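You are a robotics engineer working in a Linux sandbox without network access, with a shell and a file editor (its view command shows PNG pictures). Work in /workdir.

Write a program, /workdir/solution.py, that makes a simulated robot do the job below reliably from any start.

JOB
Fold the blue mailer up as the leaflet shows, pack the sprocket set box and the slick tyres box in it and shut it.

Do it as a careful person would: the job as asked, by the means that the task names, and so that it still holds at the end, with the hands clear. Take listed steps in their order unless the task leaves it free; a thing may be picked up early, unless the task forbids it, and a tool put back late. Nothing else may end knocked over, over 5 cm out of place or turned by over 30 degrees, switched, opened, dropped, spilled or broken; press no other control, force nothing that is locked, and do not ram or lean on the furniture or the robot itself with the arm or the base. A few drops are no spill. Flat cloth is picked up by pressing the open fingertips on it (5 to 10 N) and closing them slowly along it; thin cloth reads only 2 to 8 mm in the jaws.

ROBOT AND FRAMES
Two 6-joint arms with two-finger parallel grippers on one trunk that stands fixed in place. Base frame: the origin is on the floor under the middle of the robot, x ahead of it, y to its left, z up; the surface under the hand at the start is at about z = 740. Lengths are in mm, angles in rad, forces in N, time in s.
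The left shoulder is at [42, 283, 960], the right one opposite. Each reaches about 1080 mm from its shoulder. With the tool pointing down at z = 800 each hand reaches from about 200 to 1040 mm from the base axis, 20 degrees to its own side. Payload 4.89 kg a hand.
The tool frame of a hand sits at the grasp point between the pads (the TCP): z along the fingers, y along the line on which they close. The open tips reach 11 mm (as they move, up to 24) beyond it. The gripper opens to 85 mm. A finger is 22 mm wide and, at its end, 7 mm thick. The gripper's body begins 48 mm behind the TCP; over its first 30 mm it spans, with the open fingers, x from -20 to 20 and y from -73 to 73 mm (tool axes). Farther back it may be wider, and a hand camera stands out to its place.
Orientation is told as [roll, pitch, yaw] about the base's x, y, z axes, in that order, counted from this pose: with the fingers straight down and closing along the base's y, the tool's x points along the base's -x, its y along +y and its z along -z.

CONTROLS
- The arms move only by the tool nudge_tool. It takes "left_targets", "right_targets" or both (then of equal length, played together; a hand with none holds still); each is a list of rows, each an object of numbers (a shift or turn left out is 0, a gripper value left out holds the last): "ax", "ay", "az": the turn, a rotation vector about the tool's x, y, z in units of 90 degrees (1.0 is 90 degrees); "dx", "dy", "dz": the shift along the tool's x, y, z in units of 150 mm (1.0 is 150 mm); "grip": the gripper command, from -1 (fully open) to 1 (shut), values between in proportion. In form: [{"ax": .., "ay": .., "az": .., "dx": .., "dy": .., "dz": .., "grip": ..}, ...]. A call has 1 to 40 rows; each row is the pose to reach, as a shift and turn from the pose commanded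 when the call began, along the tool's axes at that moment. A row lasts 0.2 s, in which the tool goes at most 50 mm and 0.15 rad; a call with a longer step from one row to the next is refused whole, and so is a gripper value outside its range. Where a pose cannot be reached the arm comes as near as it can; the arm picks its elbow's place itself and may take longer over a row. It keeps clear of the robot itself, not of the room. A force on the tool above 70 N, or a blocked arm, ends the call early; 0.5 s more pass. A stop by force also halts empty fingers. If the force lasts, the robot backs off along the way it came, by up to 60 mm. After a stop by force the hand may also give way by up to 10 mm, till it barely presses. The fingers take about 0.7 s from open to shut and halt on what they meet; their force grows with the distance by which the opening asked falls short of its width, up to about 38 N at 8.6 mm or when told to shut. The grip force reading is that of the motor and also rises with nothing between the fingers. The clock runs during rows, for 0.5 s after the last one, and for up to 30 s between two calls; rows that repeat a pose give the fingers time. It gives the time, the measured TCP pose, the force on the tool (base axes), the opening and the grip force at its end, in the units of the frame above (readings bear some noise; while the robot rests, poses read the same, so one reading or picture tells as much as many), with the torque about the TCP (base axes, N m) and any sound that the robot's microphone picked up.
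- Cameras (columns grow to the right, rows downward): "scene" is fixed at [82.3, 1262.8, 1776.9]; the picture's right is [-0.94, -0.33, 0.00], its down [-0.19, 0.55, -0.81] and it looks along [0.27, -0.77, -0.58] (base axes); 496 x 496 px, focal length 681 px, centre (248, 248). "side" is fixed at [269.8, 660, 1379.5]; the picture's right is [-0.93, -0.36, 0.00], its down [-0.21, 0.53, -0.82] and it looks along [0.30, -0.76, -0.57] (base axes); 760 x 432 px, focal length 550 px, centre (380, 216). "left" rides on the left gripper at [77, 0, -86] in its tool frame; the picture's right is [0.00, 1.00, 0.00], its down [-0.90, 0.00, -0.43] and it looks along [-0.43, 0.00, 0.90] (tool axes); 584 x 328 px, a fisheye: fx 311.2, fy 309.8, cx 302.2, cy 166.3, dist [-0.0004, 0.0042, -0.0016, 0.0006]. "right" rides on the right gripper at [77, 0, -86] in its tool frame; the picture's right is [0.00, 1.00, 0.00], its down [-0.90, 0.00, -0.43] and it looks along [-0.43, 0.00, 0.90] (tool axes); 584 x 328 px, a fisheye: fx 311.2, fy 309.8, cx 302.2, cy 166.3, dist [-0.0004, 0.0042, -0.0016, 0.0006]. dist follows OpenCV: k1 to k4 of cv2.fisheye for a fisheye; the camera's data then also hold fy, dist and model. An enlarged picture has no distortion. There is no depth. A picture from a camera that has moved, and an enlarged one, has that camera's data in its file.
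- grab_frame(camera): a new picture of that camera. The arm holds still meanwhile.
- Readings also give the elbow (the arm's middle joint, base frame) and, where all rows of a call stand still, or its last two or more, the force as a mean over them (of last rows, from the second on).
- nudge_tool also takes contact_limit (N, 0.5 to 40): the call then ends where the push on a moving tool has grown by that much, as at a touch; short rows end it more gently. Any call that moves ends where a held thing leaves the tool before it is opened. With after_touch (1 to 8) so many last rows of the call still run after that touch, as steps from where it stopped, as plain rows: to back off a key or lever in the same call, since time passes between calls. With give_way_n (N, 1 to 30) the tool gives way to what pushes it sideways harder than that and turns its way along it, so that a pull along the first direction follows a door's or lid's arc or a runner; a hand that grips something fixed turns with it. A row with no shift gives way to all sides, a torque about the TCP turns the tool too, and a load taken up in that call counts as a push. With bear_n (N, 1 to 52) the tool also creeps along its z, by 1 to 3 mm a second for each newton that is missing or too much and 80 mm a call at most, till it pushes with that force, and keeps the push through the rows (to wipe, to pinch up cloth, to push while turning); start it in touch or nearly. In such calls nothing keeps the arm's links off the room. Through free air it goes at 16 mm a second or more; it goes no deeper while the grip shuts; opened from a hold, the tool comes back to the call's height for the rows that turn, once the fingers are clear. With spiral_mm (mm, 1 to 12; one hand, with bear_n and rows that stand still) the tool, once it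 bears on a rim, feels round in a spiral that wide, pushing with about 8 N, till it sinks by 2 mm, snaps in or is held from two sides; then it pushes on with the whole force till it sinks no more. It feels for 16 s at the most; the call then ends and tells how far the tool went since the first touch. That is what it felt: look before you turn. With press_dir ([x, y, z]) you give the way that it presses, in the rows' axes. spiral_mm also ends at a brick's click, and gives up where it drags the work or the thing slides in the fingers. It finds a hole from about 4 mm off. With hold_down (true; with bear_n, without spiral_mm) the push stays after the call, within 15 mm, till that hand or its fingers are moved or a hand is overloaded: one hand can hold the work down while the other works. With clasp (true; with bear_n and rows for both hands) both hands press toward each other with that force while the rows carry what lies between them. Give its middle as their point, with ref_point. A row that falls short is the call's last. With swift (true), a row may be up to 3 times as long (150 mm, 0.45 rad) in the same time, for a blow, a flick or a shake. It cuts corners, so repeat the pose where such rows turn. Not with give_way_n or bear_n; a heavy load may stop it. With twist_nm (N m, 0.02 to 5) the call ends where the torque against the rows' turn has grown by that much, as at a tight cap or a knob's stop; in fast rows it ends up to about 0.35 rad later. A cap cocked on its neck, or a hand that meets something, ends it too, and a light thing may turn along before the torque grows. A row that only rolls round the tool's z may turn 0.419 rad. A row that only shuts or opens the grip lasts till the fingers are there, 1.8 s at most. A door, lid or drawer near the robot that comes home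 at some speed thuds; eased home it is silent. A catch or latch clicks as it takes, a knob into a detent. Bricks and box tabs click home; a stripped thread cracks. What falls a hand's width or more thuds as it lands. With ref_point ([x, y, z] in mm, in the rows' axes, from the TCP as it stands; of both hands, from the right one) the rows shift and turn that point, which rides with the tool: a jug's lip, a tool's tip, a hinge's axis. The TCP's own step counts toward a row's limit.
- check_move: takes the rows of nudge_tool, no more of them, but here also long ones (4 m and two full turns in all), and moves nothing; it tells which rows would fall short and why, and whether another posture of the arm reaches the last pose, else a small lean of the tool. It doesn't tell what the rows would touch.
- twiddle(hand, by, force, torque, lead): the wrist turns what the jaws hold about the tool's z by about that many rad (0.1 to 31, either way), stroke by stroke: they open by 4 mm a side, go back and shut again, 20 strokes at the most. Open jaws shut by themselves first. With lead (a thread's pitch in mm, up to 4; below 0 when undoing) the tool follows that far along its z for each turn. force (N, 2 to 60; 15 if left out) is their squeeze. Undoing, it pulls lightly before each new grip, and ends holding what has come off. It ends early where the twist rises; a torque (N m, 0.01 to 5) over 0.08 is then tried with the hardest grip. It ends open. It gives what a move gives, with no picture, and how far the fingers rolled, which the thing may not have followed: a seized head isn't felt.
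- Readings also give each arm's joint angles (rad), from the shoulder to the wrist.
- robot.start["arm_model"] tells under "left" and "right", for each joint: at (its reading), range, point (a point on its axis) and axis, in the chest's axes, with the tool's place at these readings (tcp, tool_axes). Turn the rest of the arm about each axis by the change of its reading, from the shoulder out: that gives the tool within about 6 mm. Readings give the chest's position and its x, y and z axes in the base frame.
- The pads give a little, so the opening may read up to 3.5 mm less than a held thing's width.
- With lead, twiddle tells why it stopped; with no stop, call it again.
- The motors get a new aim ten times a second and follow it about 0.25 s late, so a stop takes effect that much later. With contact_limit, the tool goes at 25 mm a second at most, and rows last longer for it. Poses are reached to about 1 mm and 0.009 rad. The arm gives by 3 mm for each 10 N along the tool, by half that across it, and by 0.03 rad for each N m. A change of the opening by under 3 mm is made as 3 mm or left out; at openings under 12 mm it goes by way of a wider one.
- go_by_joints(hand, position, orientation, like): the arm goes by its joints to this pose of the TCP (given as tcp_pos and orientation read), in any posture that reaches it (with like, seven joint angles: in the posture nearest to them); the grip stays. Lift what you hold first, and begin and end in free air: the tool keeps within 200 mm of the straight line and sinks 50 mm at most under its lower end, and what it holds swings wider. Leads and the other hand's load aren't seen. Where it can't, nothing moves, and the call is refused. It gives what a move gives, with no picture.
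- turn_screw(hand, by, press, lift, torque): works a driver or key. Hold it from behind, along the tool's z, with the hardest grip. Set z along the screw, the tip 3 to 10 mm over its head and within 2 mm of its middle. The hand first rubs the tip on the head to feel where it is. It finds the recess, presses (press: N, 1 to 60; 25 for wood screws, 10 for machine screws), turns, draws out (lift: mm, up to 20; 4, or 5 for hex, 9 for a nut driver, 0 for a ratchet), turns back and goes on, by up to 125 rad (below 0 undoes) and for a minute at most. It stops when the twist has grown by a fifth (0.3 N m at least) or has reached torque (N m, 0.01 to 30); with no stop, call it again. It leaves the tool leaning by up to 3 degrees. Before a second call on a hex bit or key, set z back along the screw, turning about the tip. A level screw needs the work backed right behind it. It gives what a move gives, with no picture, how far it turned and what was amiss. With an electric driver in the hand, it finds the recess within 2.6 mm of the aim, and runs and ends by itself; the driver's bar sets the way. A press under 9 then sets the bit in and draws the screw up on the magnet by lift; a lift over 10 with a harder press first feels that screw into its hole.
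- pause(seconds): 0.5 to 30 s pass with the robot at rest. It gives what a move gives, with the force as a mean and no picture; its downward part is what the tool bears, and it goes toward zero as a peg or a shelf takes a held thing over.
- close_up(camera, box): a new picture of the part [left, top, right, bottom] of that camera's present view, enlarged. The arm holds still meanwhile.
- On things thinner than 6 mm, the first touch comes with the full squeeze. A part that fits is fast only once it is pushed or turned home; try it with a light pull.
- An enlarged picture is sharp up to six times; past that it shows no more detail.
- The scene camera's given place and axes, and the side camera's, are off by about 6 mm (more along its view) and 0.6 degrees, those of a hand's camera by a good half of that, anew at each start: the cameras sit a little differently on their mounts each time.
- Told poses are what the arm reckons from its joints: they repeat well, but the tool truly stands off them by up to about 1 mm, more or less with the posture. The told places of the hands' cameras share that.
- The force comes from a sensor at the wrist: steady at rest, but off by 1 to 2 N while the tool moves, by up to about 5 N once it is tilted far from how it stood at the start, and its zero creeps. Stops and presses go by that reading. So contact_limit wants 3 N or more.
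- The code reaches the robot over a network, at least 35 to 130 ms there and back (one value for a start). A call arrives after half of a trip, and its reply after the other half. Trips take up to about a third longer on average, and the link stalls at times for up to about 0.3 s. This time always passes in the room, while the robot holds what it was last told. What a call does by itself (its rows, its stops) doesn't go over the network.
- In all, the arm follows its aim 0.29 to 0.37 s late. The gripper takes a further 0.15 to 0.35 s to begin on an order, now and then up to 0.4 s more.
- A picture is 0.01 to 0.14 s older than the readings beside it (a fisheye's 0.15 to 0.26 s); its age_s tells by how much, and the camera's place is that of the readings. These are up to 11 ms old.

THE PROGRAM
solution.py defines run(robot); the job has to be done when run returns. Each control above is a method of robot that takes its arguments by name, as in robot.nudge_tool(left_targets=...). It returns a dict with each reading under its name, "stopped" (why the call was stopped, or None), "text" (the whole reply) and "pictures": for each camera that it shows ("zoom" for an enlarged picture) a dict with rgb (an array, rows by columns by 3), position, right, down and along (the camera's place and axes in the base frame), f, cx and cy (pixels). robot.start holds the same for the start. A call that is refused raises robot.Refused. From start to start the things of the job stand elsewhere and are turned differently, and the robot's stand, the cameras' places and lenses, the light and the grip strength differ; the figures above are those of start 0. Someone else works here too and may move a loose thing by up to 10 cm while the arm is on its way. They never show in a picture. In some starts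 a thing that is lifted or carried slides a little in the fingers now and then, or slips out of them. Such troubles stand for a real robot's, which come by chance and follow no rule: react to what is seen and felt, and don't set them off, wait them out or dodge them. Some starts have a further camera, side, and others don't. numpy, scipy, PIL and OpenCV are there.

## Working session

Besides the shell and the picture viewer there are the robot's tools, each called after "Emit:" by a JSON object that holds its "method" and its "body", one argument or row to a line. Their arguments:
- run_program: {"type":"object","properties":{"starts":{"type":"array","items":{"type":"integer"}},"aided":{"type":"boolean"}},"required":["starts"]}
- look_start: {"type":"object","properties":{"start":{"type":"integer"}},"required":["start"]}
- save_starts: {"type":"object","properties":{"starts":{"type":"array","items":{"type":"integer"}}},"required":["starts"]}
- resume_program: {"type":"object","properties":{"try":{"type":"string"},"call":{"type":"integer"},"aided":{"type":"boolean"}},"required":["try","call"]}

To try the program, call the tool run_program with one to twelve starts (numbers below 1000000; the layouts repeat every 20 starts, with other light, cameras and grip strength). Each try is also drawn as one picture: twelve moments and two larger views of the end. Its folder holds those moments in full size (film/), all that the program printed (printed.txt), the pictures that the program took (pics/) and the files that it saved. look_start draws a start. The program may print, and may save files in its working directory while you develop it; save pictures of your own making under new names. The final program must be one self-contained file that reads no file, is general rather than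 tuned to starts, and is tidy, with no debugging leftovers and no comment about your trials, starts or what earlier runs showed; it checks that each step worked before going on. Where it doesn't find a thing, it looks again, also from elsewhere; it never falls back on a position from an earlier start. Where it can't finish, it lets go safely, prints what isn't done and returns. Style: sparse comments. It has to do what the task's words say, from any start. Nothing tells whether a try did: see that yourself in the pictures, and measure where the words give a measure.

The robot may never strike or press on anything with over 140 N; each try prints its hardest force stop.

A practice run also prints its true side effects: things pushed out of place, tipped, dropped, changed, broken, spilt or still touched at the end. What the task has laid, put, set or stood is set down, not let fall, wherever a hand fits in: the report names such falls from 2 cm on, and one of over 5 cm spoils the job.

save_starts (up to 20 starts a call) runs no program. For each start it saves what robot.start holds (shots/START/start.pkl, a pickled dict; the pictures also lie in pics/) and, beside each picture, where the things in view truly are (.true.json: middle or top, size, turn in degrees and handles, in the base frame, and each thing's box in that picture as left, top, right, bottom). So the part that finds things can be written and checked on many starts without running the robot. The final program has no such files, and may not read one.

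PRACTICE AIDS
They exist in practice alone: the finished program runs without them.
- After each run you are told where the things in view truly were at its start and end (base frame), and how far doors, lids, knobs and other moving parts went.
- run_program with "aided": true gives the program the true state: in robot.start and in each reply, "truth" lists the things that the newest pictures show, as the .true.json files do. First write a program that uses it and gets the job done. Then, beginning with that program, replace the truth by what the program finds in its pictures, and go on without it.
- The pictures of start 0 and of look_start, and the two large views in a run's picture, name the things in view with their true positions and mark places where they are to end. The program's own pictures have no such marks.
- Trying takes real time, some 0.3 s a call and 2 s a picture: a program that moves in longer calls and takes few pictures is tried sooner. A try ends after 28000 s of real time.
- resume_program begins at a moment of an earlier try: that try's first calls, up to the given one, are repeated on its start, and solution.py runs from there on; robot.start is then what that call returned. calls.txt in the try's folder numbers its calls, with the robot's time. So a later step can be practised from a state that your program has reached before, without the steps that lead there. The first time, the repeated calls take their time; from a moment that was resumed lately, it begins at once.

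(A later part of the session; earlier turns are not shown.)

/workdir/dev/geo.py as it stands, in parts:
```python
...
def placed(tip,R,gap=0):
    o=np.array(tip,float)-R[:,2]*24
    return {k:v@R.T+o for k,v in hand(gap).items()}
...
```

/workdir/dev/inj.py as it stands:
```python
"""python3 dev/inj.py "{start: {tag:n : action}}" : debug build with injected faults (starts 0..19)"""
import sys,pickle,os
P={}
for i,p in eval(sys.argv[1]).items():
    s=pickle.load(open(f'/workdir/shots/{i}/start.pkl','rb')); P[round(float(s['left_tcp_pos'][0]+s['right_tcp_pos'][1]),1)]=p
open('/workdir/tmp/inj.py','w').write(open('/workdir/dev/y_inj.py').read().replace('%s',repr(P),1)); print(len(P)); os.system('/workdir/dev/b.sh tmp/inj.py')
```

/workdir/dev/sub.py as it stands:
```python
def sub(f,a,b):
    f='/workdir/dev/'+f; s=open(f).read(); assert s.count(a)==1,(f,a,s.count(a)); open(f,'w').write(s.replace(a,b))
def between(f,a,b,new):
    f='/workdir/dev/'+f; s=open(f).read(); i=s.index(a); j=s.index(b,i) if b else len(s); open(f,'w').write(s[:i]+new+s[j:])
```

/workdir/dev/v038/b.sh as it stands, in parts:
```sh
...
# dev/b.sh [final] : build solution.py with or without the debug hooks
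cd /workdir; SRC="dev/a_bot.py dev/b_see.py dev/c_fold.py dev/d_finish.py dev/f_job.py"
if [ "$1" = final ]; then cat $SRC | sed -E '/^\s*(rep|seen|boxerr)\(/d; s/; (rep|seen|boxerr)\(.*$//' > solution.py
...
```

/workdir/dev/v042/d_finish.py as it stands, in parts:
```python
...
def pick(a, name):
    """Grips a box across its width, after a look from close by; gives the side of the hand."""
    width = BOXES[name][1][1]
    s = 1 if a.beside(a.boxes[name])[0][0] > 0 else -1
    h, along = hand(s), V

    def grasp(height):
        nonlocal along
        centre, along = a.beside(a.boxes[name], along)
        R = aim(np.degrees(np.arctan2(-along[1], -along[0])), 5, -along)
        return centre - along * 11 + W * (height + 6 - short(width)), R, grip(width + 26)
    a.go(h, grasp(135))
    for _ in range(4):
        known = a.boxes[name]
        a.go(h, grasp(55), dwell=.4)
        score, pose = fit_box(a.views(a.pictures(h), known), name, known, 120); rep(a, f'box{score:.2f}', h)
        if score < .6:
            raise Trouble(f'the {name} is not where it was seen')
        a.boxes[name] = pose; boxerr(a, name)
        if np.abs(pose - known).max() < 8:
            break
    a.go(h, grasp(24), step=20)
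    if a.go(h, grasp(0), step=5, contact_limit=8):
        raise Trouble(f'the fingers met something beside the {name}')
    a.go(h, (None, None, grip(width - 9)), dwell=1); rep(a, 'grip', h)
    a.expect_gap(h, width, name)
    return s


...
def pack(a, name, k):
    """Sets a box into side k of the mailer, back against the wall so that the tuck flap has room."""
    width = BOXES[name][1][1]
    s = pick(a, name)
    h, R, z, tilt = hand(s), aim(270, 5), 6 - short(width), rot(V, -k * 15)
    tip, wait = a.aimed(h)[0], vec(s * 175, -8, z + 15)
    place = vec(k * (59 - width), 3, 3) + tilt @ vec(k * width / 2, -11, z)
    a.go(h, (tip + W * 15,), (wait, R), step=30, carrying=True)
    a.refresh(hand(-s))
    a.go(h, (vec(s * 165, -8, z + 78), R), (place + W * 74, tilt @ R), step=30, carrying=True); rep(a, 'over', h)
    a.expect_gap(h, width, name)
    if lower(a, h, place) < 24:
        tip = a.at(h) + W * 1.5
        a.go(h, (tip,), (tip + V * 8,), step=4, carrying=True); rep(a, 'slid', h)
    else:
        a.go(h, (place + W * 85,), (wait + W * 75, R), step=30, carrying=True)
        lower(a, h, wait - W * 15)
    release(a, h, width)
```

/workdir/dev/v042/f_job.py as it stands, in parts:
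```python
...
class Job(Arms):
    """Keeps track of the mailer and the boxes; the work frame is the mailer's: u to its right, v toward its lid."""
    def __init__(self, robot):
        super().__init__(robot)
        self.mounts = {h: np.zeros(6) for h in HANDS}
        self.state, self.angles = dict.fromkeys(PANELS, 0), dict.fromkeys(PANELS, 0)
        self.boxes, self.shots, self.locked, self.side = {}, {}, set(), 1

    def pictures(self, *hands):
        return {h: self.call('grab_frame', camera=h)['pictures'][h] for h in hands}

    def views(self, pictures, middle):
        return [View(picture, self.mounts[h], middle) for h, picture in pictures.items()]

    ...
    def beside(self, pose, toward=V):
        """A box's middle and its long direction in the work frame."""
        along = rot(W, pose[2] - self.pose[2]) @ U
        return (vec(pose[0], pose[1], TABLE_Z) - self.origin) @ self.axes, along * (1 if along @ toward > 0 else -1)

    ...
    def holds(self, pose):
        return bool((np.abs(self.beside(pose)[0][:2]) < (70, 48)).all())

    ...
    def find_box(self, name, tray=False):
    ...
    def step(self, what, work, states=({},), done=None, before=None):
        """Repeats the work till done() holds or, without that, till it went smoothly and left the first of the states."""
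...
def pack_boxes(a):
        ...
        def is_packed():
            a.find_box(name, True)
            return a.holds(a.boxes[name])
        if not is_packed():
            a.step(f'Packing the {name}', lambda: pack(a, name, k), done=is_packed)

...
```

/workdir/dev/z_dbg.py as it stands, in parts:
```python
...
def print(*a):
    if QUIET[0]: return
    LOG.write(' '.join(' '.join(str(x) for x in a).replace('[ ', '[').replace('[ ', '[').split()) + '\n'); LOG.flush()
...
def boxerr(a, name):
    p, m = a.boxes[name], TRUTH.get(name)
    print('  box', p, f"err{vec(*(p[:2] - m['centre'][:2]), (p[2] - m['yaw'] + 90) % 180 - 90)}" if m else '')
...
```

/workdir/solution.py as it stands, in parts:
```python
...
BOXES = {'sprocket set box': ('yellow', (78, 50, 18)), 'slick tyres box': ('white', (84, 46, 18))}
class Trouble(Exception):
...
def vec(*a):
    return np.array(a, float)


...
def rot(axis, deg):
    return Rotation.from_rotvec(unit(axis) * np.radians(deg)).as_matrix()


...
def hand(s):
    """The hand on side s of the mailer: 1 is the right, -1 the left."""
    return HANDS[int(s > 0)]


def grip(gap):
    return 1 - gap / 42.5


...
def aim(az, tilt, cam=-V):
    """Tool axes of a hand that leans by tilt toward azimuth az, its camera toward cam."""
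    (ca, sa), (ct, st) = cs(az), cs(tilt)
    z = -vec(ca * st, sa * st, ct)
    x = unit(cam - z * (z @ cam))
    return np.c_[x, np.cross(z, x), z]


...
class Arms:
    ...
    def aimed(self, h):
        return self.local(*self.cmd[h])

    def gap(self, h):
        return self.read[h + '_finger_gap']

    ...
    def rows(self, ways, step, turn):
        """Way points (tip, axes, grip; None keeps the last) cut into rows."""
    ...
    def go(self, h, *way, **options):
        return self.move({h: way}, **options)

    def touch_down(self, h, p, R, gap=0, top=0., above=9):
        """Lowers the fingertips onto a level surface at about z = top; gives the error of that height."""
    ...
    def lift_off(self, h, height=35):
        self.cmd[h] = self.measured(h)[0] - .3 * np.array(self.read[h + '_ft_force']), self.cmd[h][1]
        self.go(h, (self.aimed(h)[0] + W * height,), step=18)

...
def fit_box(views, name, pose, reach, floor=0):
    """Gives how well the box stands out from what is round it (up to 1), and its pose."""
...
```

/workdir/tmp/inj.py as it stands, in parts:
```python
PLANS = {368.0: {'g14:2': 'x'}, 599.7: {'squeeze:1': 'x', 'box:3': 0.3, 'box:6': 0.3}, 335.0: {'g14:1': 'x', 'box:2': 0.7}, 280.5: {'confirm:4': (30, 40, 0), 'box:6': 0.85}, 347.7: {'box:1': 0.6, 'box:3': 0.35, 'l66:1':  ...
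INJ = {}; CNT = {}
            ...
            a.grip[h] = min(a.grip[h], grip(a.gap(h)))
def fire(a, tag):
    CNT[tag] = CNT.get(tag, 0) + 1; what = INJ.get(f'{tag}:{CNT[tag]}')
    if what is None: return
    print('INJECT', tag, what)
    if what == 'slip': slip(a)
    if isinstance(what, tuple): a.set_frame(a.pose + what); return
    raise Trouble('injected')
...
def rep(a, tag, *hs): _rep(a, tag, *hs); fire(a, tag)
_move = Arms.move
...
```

```bash
cd /workdir && python3 - <<'E'
exec(open('dev/sub.py').read())
sub('d_finish.py',"""        a.go(h, (tip,), (tip + V * 8,), step=4, carrying=True); rep(a, 'slid', h)
""","""        a.go(h, (tip,), (tip + V * 8,), step=4, carrying=True); rep(a, 'slid', h)
        a.placed.add(name)
""")
s=open('dev/d_finish.py').read().rstrip('\n')
print(s[-420:])
s+='''


def push_tray(a, s, distance):
    """Pushes the tray away from a box that lies too near its side s to be gripped."""
    h, end = hand(s), 92 - distance
    a.go(h, (vec(s * 135, 0, 130), aim(90 - s * 75, 22), 1), (vec(s * 125, 0, 55),))
    a.go(h, (vec(s * end, 0, 55),), step=10); rep(a, 'pushed', h)
    a.go(h, (vec(s * (end + 25), 0, 58),), (vec(s * (end + 70), 0, 150),), step=25)


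def draw_home(a, name, k):
    """Draws a box that has fallen into the tray to side k, with the fingertips on its top."""
    h, R, home = hand(-k), aim(270, 5), vec(k * 34, 8, 0)
    for _ in range(3):
        a.go(h, (vec(0, 0, 115), R, -1), dwell=.4)
        a.boxes[name] = fit_box(a.views(a.pictures(h), a.pose), name, a.pose, 70, 3)[1]; boxerr(a, name)
        centre = a.beside(a.boxes[name])[0]
        if np.abs(home - centre).max() < 7:
            break
        a.touch_down(h, np.clip(centre, -38, 38), R, top=21, above=45)
        a.go(h, (a.aimed(h)[0] + home - centre,), step=4, bear_n=8, press_dir=list(-W @ R)); rep(a, 'drawn', h)
        a.lift_off(h, 70)
    a.placed.add(name)


def stow(a, name, k):
    u = a.beside(a.boxes[name])[0][0]
    if a.holds(a.boxes[name]):
        draw_home(a, name, k)
    elif abs(u) < 160:
        push_tray(a, int(np.sign(u)), 190 - abs(u))
    else:
        pack(a, name, k)
'''
open('dev/d_finish.py','w').write(s)
sub('f_job.py',"self.boxes, self.shots, self.locked, self.side = {}, {}, set(), 1","self.boxes, self.shots, self.locked, self.placed, self.side = {}, {}, set(), set(), 1")
sub('f_job.py',"""            return a.holds(a.boxes[name])
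        if not is_packed():
            a.step(f'Packing the {name}', lambda: pack(a, name, k), done=is_packed)""","""            return name in a.placed and a.holds(a.boxes[name])
        a.find_box(name)
        a.step(f'Packing the {name}', lambda: stow(a, name, k), done=is_packed)""")
sub('f_job.py',"""        for _ in range(4):
            if before:""","""        for _ in range(5):
            if before:""")
sub('y_inj.py',"""        if f:
            rows""","""        tip = list(ways.values())[0][-1][0]
        if tip[2] > 60 and abs(tip[0]) < 60:
            CNT['cross'] = CNT.get('cross', 0) + 1; n = INJ.get(f"cross:{CNT['cross']}")
            if n:
                (h, r), = a.rows(ways, n[1], .13).items(); r = r + r[-1:] * 4; g = grip(a.gap(h) + 9)
                i = next(i for i, x in enumerate(r) if (x[0][0] - n[0]) * (r[0][0][0] - n[0]) <= 0 or i == len(r) - 4)
                try: _move(a, {h: r[:i] + [(p, R, g) for p, R, _ in r[i:i + 4]]}, step=60, turn=.15)
                except Trouble as t: print(t)
                print('INJECT cross slip', r[i][0]); _move(a, {h: [(None, None, 1)]}, dwell=1); where(a); raise Trouble('injected')
        if f:
            rows""")
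sub('y_inj.py',"def fire(a, tag):","""def where(a):
    m = TRUTH['blue mailer']
    for n in BOXES:
        t = TRUTH[n]; print('  true', n[:5], ((np.array(t['centre']) - m['centre']) @ rot(W, m['yaw'])).round(), round((t['yaw'] - m['yaw']) % 180 - 90), t.get('tilt'))
_locate = Job.locate
def locate(a, st):
    r = _locate(a, st)
    if a.locked == {1, -1}: where(a)
    return r
Job.locate = locate
def fire(a, tag):""")
E
cat > dev/ri.sh <<'E'
#!/bin/bash
# dev/ri.sh FOLDER CALL STOP START PLAN : resume build with injected faults
cd /workdir; python3 dev/inj.py "{$4: $5}"; sed -i "s/RESUME = None; STOP = None/RESUME = ('$1', $2); STOP = $3/; s/round(robot.start\['left_tcp_pos'\]\[0\] + robot.start\['right_tcp_pos'\]\[1\], 1), {})/list(PLANS)[0])/" solution.py
E
chmod +x dev/ri.sh; grep -nE "PLAN|INJECT|== Pack" runs/042_start5/log.txt | cut -c1-120; sed -n 120,127p runs/042_start5/log.txt | cut -c1-120; sed -n 184,192p runs/042_start5/calls.txt; diff <(sed -n 1,99999p runs/042_start5/solution.py | head -1080) <(cat dev/v042/{a_bot,b_see,c_fold,d_finish,f_job}.py) | head -20
```

```text
e + W * 74, tilt @ R), step=30, carrying=True); rep(a, 'over', h)
    a.expect_gap(h, width, name)
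    if lower(a, h, place) < 24:
        tip = a.at(h) + W * 1.5
        a.go(h, (tip,), (tip + V * 8,), step=4, carrying=True); rep(a, 'slid', h)
        a.placed.add(name)
    else:
        a.go(h, (place + W * 85,), (wait + W * 75, R), step=30, carrying=True)
        lower(a, h, wait - W * 15)
    release(a, h, width)
1:PLAN {'squeeze:1': 'x', 'box:3': 0.3, 'box:6': 0.3}
83:INJECT squeeze x
126:== Packing the sprocket set box #188 t419 M[0 -2 1] 1 0
130:INJECT box slip [-335.4 72.4 17.8]
135:== Packing the sprocket set box #200 t440 M[1 -2 1] 1 0
141:INJECT box slip [31.9 -7.3 61.6]
148:== Packing the slick tyres box #216 t466 M[1 -2 1] 1 0
! 181 ['heard: click']
touch-0.1 #181 t407 M[-1 1 2] 0 0 RWT86 RIW94
seat #182 t410 R[77.2 0.2 64.3] F[0 -5 22] M[-1 1 2] 0 0 RWT95 RIW85
see 0 102749 0.01 [-6350, -26369, -19079] [526.4 0.5 -90.6] err[2.4 0.5 -0.6] FW89/89 BW88/89 L2/-1 TF-2/0
sprocket set box[0.27, 0.91, 0.03, 0.03, 0.41, 0.59, 0.02, 0.02] #188 t419 M[0 -2 1] 1 0 L-1
box [638.4 385. -43.5] err[2.4 3. -0.5]
== Packing the sprocket set box #188 t419 M[0 -2 1] 1 0
box0.90 #191 t424 L[-393.3 99.2 58.2] F[-1 1 0] g75.5 M[0 -2 1] 1 0
184 413.7 s nudge_tool
185 415.2 s nudge_tool
186 418.7 s nudge_tool
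187 418.8 s grab_frame
188 418.9 s grab_frame
189 422.9 s nudge_tool
190 424.4 s nudge_tool
191 424.5 s grab_frame
192 425.7 s nudge_tool
1077,1080d1076
< 
< 
< import time, builtins, pickle
< np.set_printoptions(precision=1, suppress=True, linewidth=200)
```

```bash
cd /workdir && python3 - <<'E'
exec(open('dev/sub.py').read())
sub('f_job.py',"""        a.find_box(name)
        a.step(f'Packing""","""        a.find_box(name, True)
        a.step(f'Packing""")
E
dev/ri.sh 042_start5 188 None 5 "{'cross:1':(-125,30),'cross:2':(-70,30),'cross:3':(50,30)}"; grep -n "list(PLANS)\|RESUME = (" solution.py | cut -c1-150
```

```text
built
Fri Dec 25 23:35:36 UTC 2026
1
1112:LOG = open('log.txt', 'w'); TRUTH = {}; NC = [0]; QUIET = [False]; LAST = {}; RESUME = ('042_start5', 188); STOP = None
1221:    INJ.update(PLANS.get(list(PLANS)[0])); print('PLAN', INJ)
```

Emit:
{"method": "resume_program", "body": {
  "try": "042_start5",
  "call": 188,
  "aided": true
}}

```text
start 5: the program crashed; ended at 419 s after 0 calls; force stops 0; side effects: none; picture: runs/046_start5/film.png
truly, at the start (base frame, mm): blue mailer middle [534.0, 90.0, 741.0], turned -112.0 degrees; sprocket set box middle [636.0, 382.0, 749.0], turned -43.0 degrees; blue mailer inside top [538.0, 89.0, 743.0], turned -112.0 degrees; slick tyres box middle [626.0, -325.0, 749.0], turned 13.0 degrees; blue mailer right back ear middle [571.0, -36.0, 741.0], turned to 0.0 degrees (shut 90.0, open 0.0); blue mailer right inner wall middle [465.0, -80.0, 741.0], turned to -0.0 degrees (shut 90.0, open 0.0); blue mailer right wall top middle [478.0, -49.0, 741.0], turned to -0.0 degrees (shut 90.0, open 0.0); blue mailer left inner wall middle [603.0, 260.0, 741.0], turned to -0.0 degrees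 (shut 90.0, open 0.0); blue mailer right outer wall middle [491.0, -16.0, 741.0], turned to -0.0 degrees (shut 90.0, open 0.0); blue mailer right lid wing middle [650.0, -60.0, 741.0], turned to 0.0 degrees (shut 90.0, open 0.0); blue mailer left wall top middle [591.0, 229.0, 741.0], turned to -0.0 degrees (shut 90.0, open 0.0); blue mailer left outer wall middle [577.0, 197.0, 741.0], turned to -0.0 degrees (shut 90.0, open 0.0); blue mailer back wall middle [611.0, 59.0, 741.0], turned to -0.0 degrees (shut 90.0, open 0.0); blue mailer left back ear middle [648.0, 154.0, 741.0], turned to 0.0 degrees (shut 90.0, open 0.0); blue mailer right front ear middle [420.0, 26.0, 741.0], turned to -0.0 degrees (shut 90.0, open 0.0); blue mailer lid middle [686.0, 28.0, 741.0], turned to -0.0 degrees (shut 90.0, open 0.0)
truly, at the end (base frame, mm): blue mailer middle [524.0, 0.0, 741.0], turned -90.0 degrees; sprocket set box middle [636.0, 382.0, 749.0], turned -43.0 degrees; blue mailer inside top [528.0, 0.0, 743.0], turned -90.0 degrees; slick tyres box middle [626.0, -325.0, 749.0], turned 13.0 degrees; blue mailer left lid wing middle [579.0, 95.0, 854.0], turned to -0.1 degrees (shut 90.0, open 0.0); blue mailer right lid wing middle [578.0, -96.0, 854.0], turned to 0.1 degrees (shut 90.0, open 0.0); blue mailer tuck flap middle [582.0, 0.0, 932.0], turned to 0.0 degrees (shut 90.0, open 0.0); blue mailer left wall top middle [525.0, 80.0, 804.0], turned to 94.0 degrees (shut 90.0, open 0.0); blue mailer right wall top middle [523.0, -80.0, 804.0], turned to 94.6 degrees (shut 90.0, open 0.0); blue mailer lid middle [579.0, 0.0, 854.0], turned to -1.4 degrees (shut 90.0, open 0.0); blue mailer left back ear middle [554.0, 80.0, 772.0], turned to 89.4 degrees (shut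 90.0, open 0.0); blue mailer left outer wall middle [525.0, 84.0, 773.0], turned to 89.6 degrees (shut 90.0, open 0.0); blue mailer right back ear middle [553.0, -80.0, 772.0], turned to 89.4 degrees (shut 90.0, open 0.0); blue mailer right outer wall middle [523.0, -84.0, 773.0], turned to 89.6 degrees (shut 90.0, open 0.0); blue mailer left inner wall middle [525.0, 76.0, 773.0], turned to 85.3 degrees (shut 90.0, open 0.0); blue mailer right inner wall middle [523.0, -76.0, 773.0], turned to 84.7 degrees (shut 90.0, open 0.0)
truly, parts that move: blue mailer right back ear turns from 90 (shut) to 0 (open) degrees: 0 at the start, -18.9 to 153.1 on the way, 89.4 at the end; blue mailer right inner wall turns from 90 (shut) to 0 (open) degrees: -0 at the start, -0 to 109 on the way, 84.7 at the end; blue mailer right wall top turns from 90 (shut) to 0 (open) degrees: -0 at the start, -0 to 98.5 on the way, 94.6 at the end; blue mailer left inner wall turns from 90 (shut) to 0 (open) degrees: -0 at the start, -0 to 107.7 on the way, 85.3 at the end; blue mailer right outer wall turns from 90 (shut) to 0 (open) degrees: -0 at the start, -0 to 90.4 on the way, 89.6 at the end; blue mailer right lid wing turns from 90 (shut) to 0 (open) degrees: 0 at the start, -0.1 to 0.6 on the way, 0.1 at the end; blue mailer left wall top turns from 90 (shut) to 0 (open) degrees: -0 at the start, -1.6 to 97.8 on the way, 94 at the end; blue mailer left outer wall turns from 90 (shut) to 0 (open) degrees: -0 at the start, -0.1 to 90.5 on the way, 89.6 at the end
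Traceback (most recent call last):
  File "solution.py", line 1222, in run
    _run2(robot)
    ~~~~~^^^^^^^
  File "solution.py", line 1158, in run
    try: _run(Proxy(robot))
         ~~~~^^^^^^^^^^^^^^
  File "solution.py", line 1102, in run
    stages[0][1](a)
    ~~~~~~~~~~~~^^^
  File "solution.py", line 1075, in fold_tray
    a.step(f'Rolling the {hand(k)} side wall', lambda: side_wall(a, k), states,
    ~~~~~~^^^^^^^^^^^^^^^^^^^^^^^^^^^^^^^^^^^^^^^^^^^^^^^^^^^^^^^^^^^^^^^^^^^^^
  File "solution.py", line 1041, in step
    state = self.locate(states)
  File "solution.py", line 1178, in locate
    r = _locate(a, st)
  File "solution.py", line 930, in locate
    views = self.views(self.watch(place), place)
                       ~~~~~~~~~~^^^^^^^
  File "solution.py", line 920, in watch
    self.shots = self.pictures(*HANDS)
                 ~~~~~~~~~~~~~^^^^^^^^
  File "solution.py", line 906, in pictures
    return {h: self.call('grab_frame', camera=h)['pictures'][h] for h in hands}
               ~~~~~~~~~~~~~~~~~~~~~~~~~~~~~~~~~~~~~~~~~~~~~^^^
KeyError: 'left'
```

```bash
cd /workdir && cp dev/final_044.py solution.py && wc -l solution.py && ls dev && cat dev/b.sh && cat dev/ri.sh && cat dev/inj.py && cat dev/y_inj.py
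```

```text
1071 solution.py
__pycache__
a_bot.py
a_bot_032.py
b.sh
b_see.py
brief.py
brief.sh
c_fold.py
c_fold_032.py
d_finish.py
d_finish_032.py
e1.py
e2.py
e3.py
e4.py
e5.py
e6.py
e7.py
f_job.py
fake.py
final_043.py
final_044.py
geo.py
hist.py
inj.py
last.sh
lib0.py
lib1.py
mk.sh
pics.py
raw.py
ri.sh
rs.sh
s1.py
segs.py
sheet.py
stat.sh
sub.py
v033
v036
v038
v042
y_inj.py
z_dbg.py
#!/bin/bash
# dev/b.sh [final] : build solution.py with or without the debug hooks
cd /workdir; SRC="dev/a_bot.py dev/b_see.py dev/c_fold.py dev/d_finish.py dev/f_job.py"
if [ "$1" = final ]; then cat $SRC | sed -E '/^\s*(rep|seen|boxerr)\(/d; s/; (rep|seen|boxerr)\(.*$//' > solution.py
else cat $SRC dev/z_dbg.py "$@" > solution.py; fi
python3 -m py_compile solution.py && echo built; date
#!/bin/bash
# dev/ri.sh FOLDER CALL STOP START PLAN : resume build with injected faults
cd /workdir; python3 dev/inj.py "{$4: $5}"; sed -i "s/RESUME = None; STOP = None/RESUME = ('$1', $2); STOP = $3/; s/round(robot.start\['left_tcp_pos'\]\[0\] + robot.start\['right_tcp_pos'\]\[1\], 1), {})/list(PLANS)[0])/" solution.py
"""python3 dev/inj.py "{start: {tag:n : action}}" : debug build with injected faults (starts 0..19)"""
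import sys,pickle,os
P={}
for i,p in eval(sys.argv[1]).items():
    s=pickle.load(open(f'/workdir/shots/{i}/start.pkl','rb')); P[round(float(s['left_tcp_pos'][0]+s['right_tcp_pos'][1]),1)]=p
open('/workdir/tmp/inj.py','w').write(open('/workdir/dev/y_inj.py').read().replace('%s',repr(P),1)); print(len(P)); os.system('/workdir/dev/b.sh tmp/inj.py')


PLANS = %s
INJ = {}; CNT = {}
def slip(a):
    for h in HANDS:
        if a.gap(h) > 1.5 and a.grip[h] > grip(a.gap(h) - 1.5):
            g = a.grip[h]
            try: _move(a, {h: [(None, None, grip(min(85, a.gap(h) + (26 if a.gap(h) < 20 else 9))))]}, dwell=1.4)
            except Trouble: pass
            if a.gap(h) > 50 and a.at(h)[2] > 50: _move(a, {h: [(None, None, g)]}, dwell=1)
            a.grip[h] = min(a.grip[h], grip(a.gap(h)))
def where(a):
    m = TRUTH['blue mailer']
    for n in BOXES:
        t = TRUTH[n]; print('  true', n[:5], ((np.array(t['centre']) - m['centre']) @ rot(W, m['yaw'])).round(), round((t['yaw'] - m['yaw']) % 180 - 90), t.get('tilt'))
_locate = Job.locate
def locate(a, st):
    r = _locate(a, st)
    if a.locked == {1, -1}: where(a)
    return r
Job.locate = locate
def fire(a, tag):
    CNT[tag] = CNT.get(tag, 0) + 1; what = INJ.get(f'{tag}:{CNT[tag]}')
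    if what is None: return
    print('INJECT', tag, what)
    if what == 'slip': slip(a)
    if isinstance(what, tuple): a.set_frame(a.pose + what); return
    raise Trouble('injected')
_rep = rep
def rep(a, tag, *hs): _rep(a, tag, *hs); fire(a, tag)
_move = Arms.move
def move(a, ways, **o):
    if o.get('carrying') and any(a.gap(h) > 30 for h in ways):
        CNT['box'] = CNT.get('box', 0) + 1; f = INJ.get(f"box:{CNT['box']}")
        tip = list(ways.values())[0][-1][0]
        if tip[2] > 60 and abs(tip[0]) < 60:
            CNT['cross'] = CNT.get('cross', 0) + 1; n = INJ.get(f"cross:{CNT['cross']}")
            if n:
                (h, r), = a.rows(ways, n[1], .13).items(); r = r + r[-1:] * 4; g = grip(a.gap(h) + 9)
                i = next(i for i, x in enumerate(r) if (x[0][0] - n[0]) * (r[0][0][0] - n[0]) <= 0 or i == len(r) - 4)
                try: _move(a, {h: r[:i] + [(p, R, g) for p, R, _ in r[i:i + 4]]}, step=60, turn=.15)
                except Trouble as t: print(t)
                print('INJECT cross slip', r[i][0]); _move(a, {h: [(None, None, 1)]}, dwell=1); where(a); raise Trouble('injected')
        if f:
            rows = a.rows(ways, o['step'], .13); _move(a, {h: r[:round(len(r) * f)] for h, r in rows.items()}, **o); print('INJECT box slip', *[a.at(h) for h in ways]); slip(a); raise Trouble('injected')
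    elif o.get('carrying'):
        CNT['carry'] = CNT.get('carry', 0) + 1
        if f"carry:{CNT['carry']}" in INJ:
            _move(a, {h: w[:(len(w) + 1) // 2] for h, w in ways.items()}, **o); print('INJECT carry slip'); slip(a); raise Trouble('injected')
    return _move(a, ways, **o)
Arms.move = move
_confirm = Job.confirm
def confirm(a, *h): _confirm(a, *h); fire(a, 'confirm')
Job.confirm = confirm
_room = room
def room(p):
    if 'room' in INJ and CNT.get('pinch', 0) == 1 and np.abs(p[:, 0]).mean() < 400 and p[:, 1].mean() < 100 and CNT.get('set', 0) < 2: return -20
    return _room(p)
_run2 = run
def run(robot):
    INJ.update(PLANS.get(round(robot.start['left_tcp_pos'][0] + robot.start['right_tcp_pos'][1], 1), {})); print('PLAN', INJ)
    _run2(robot)
```

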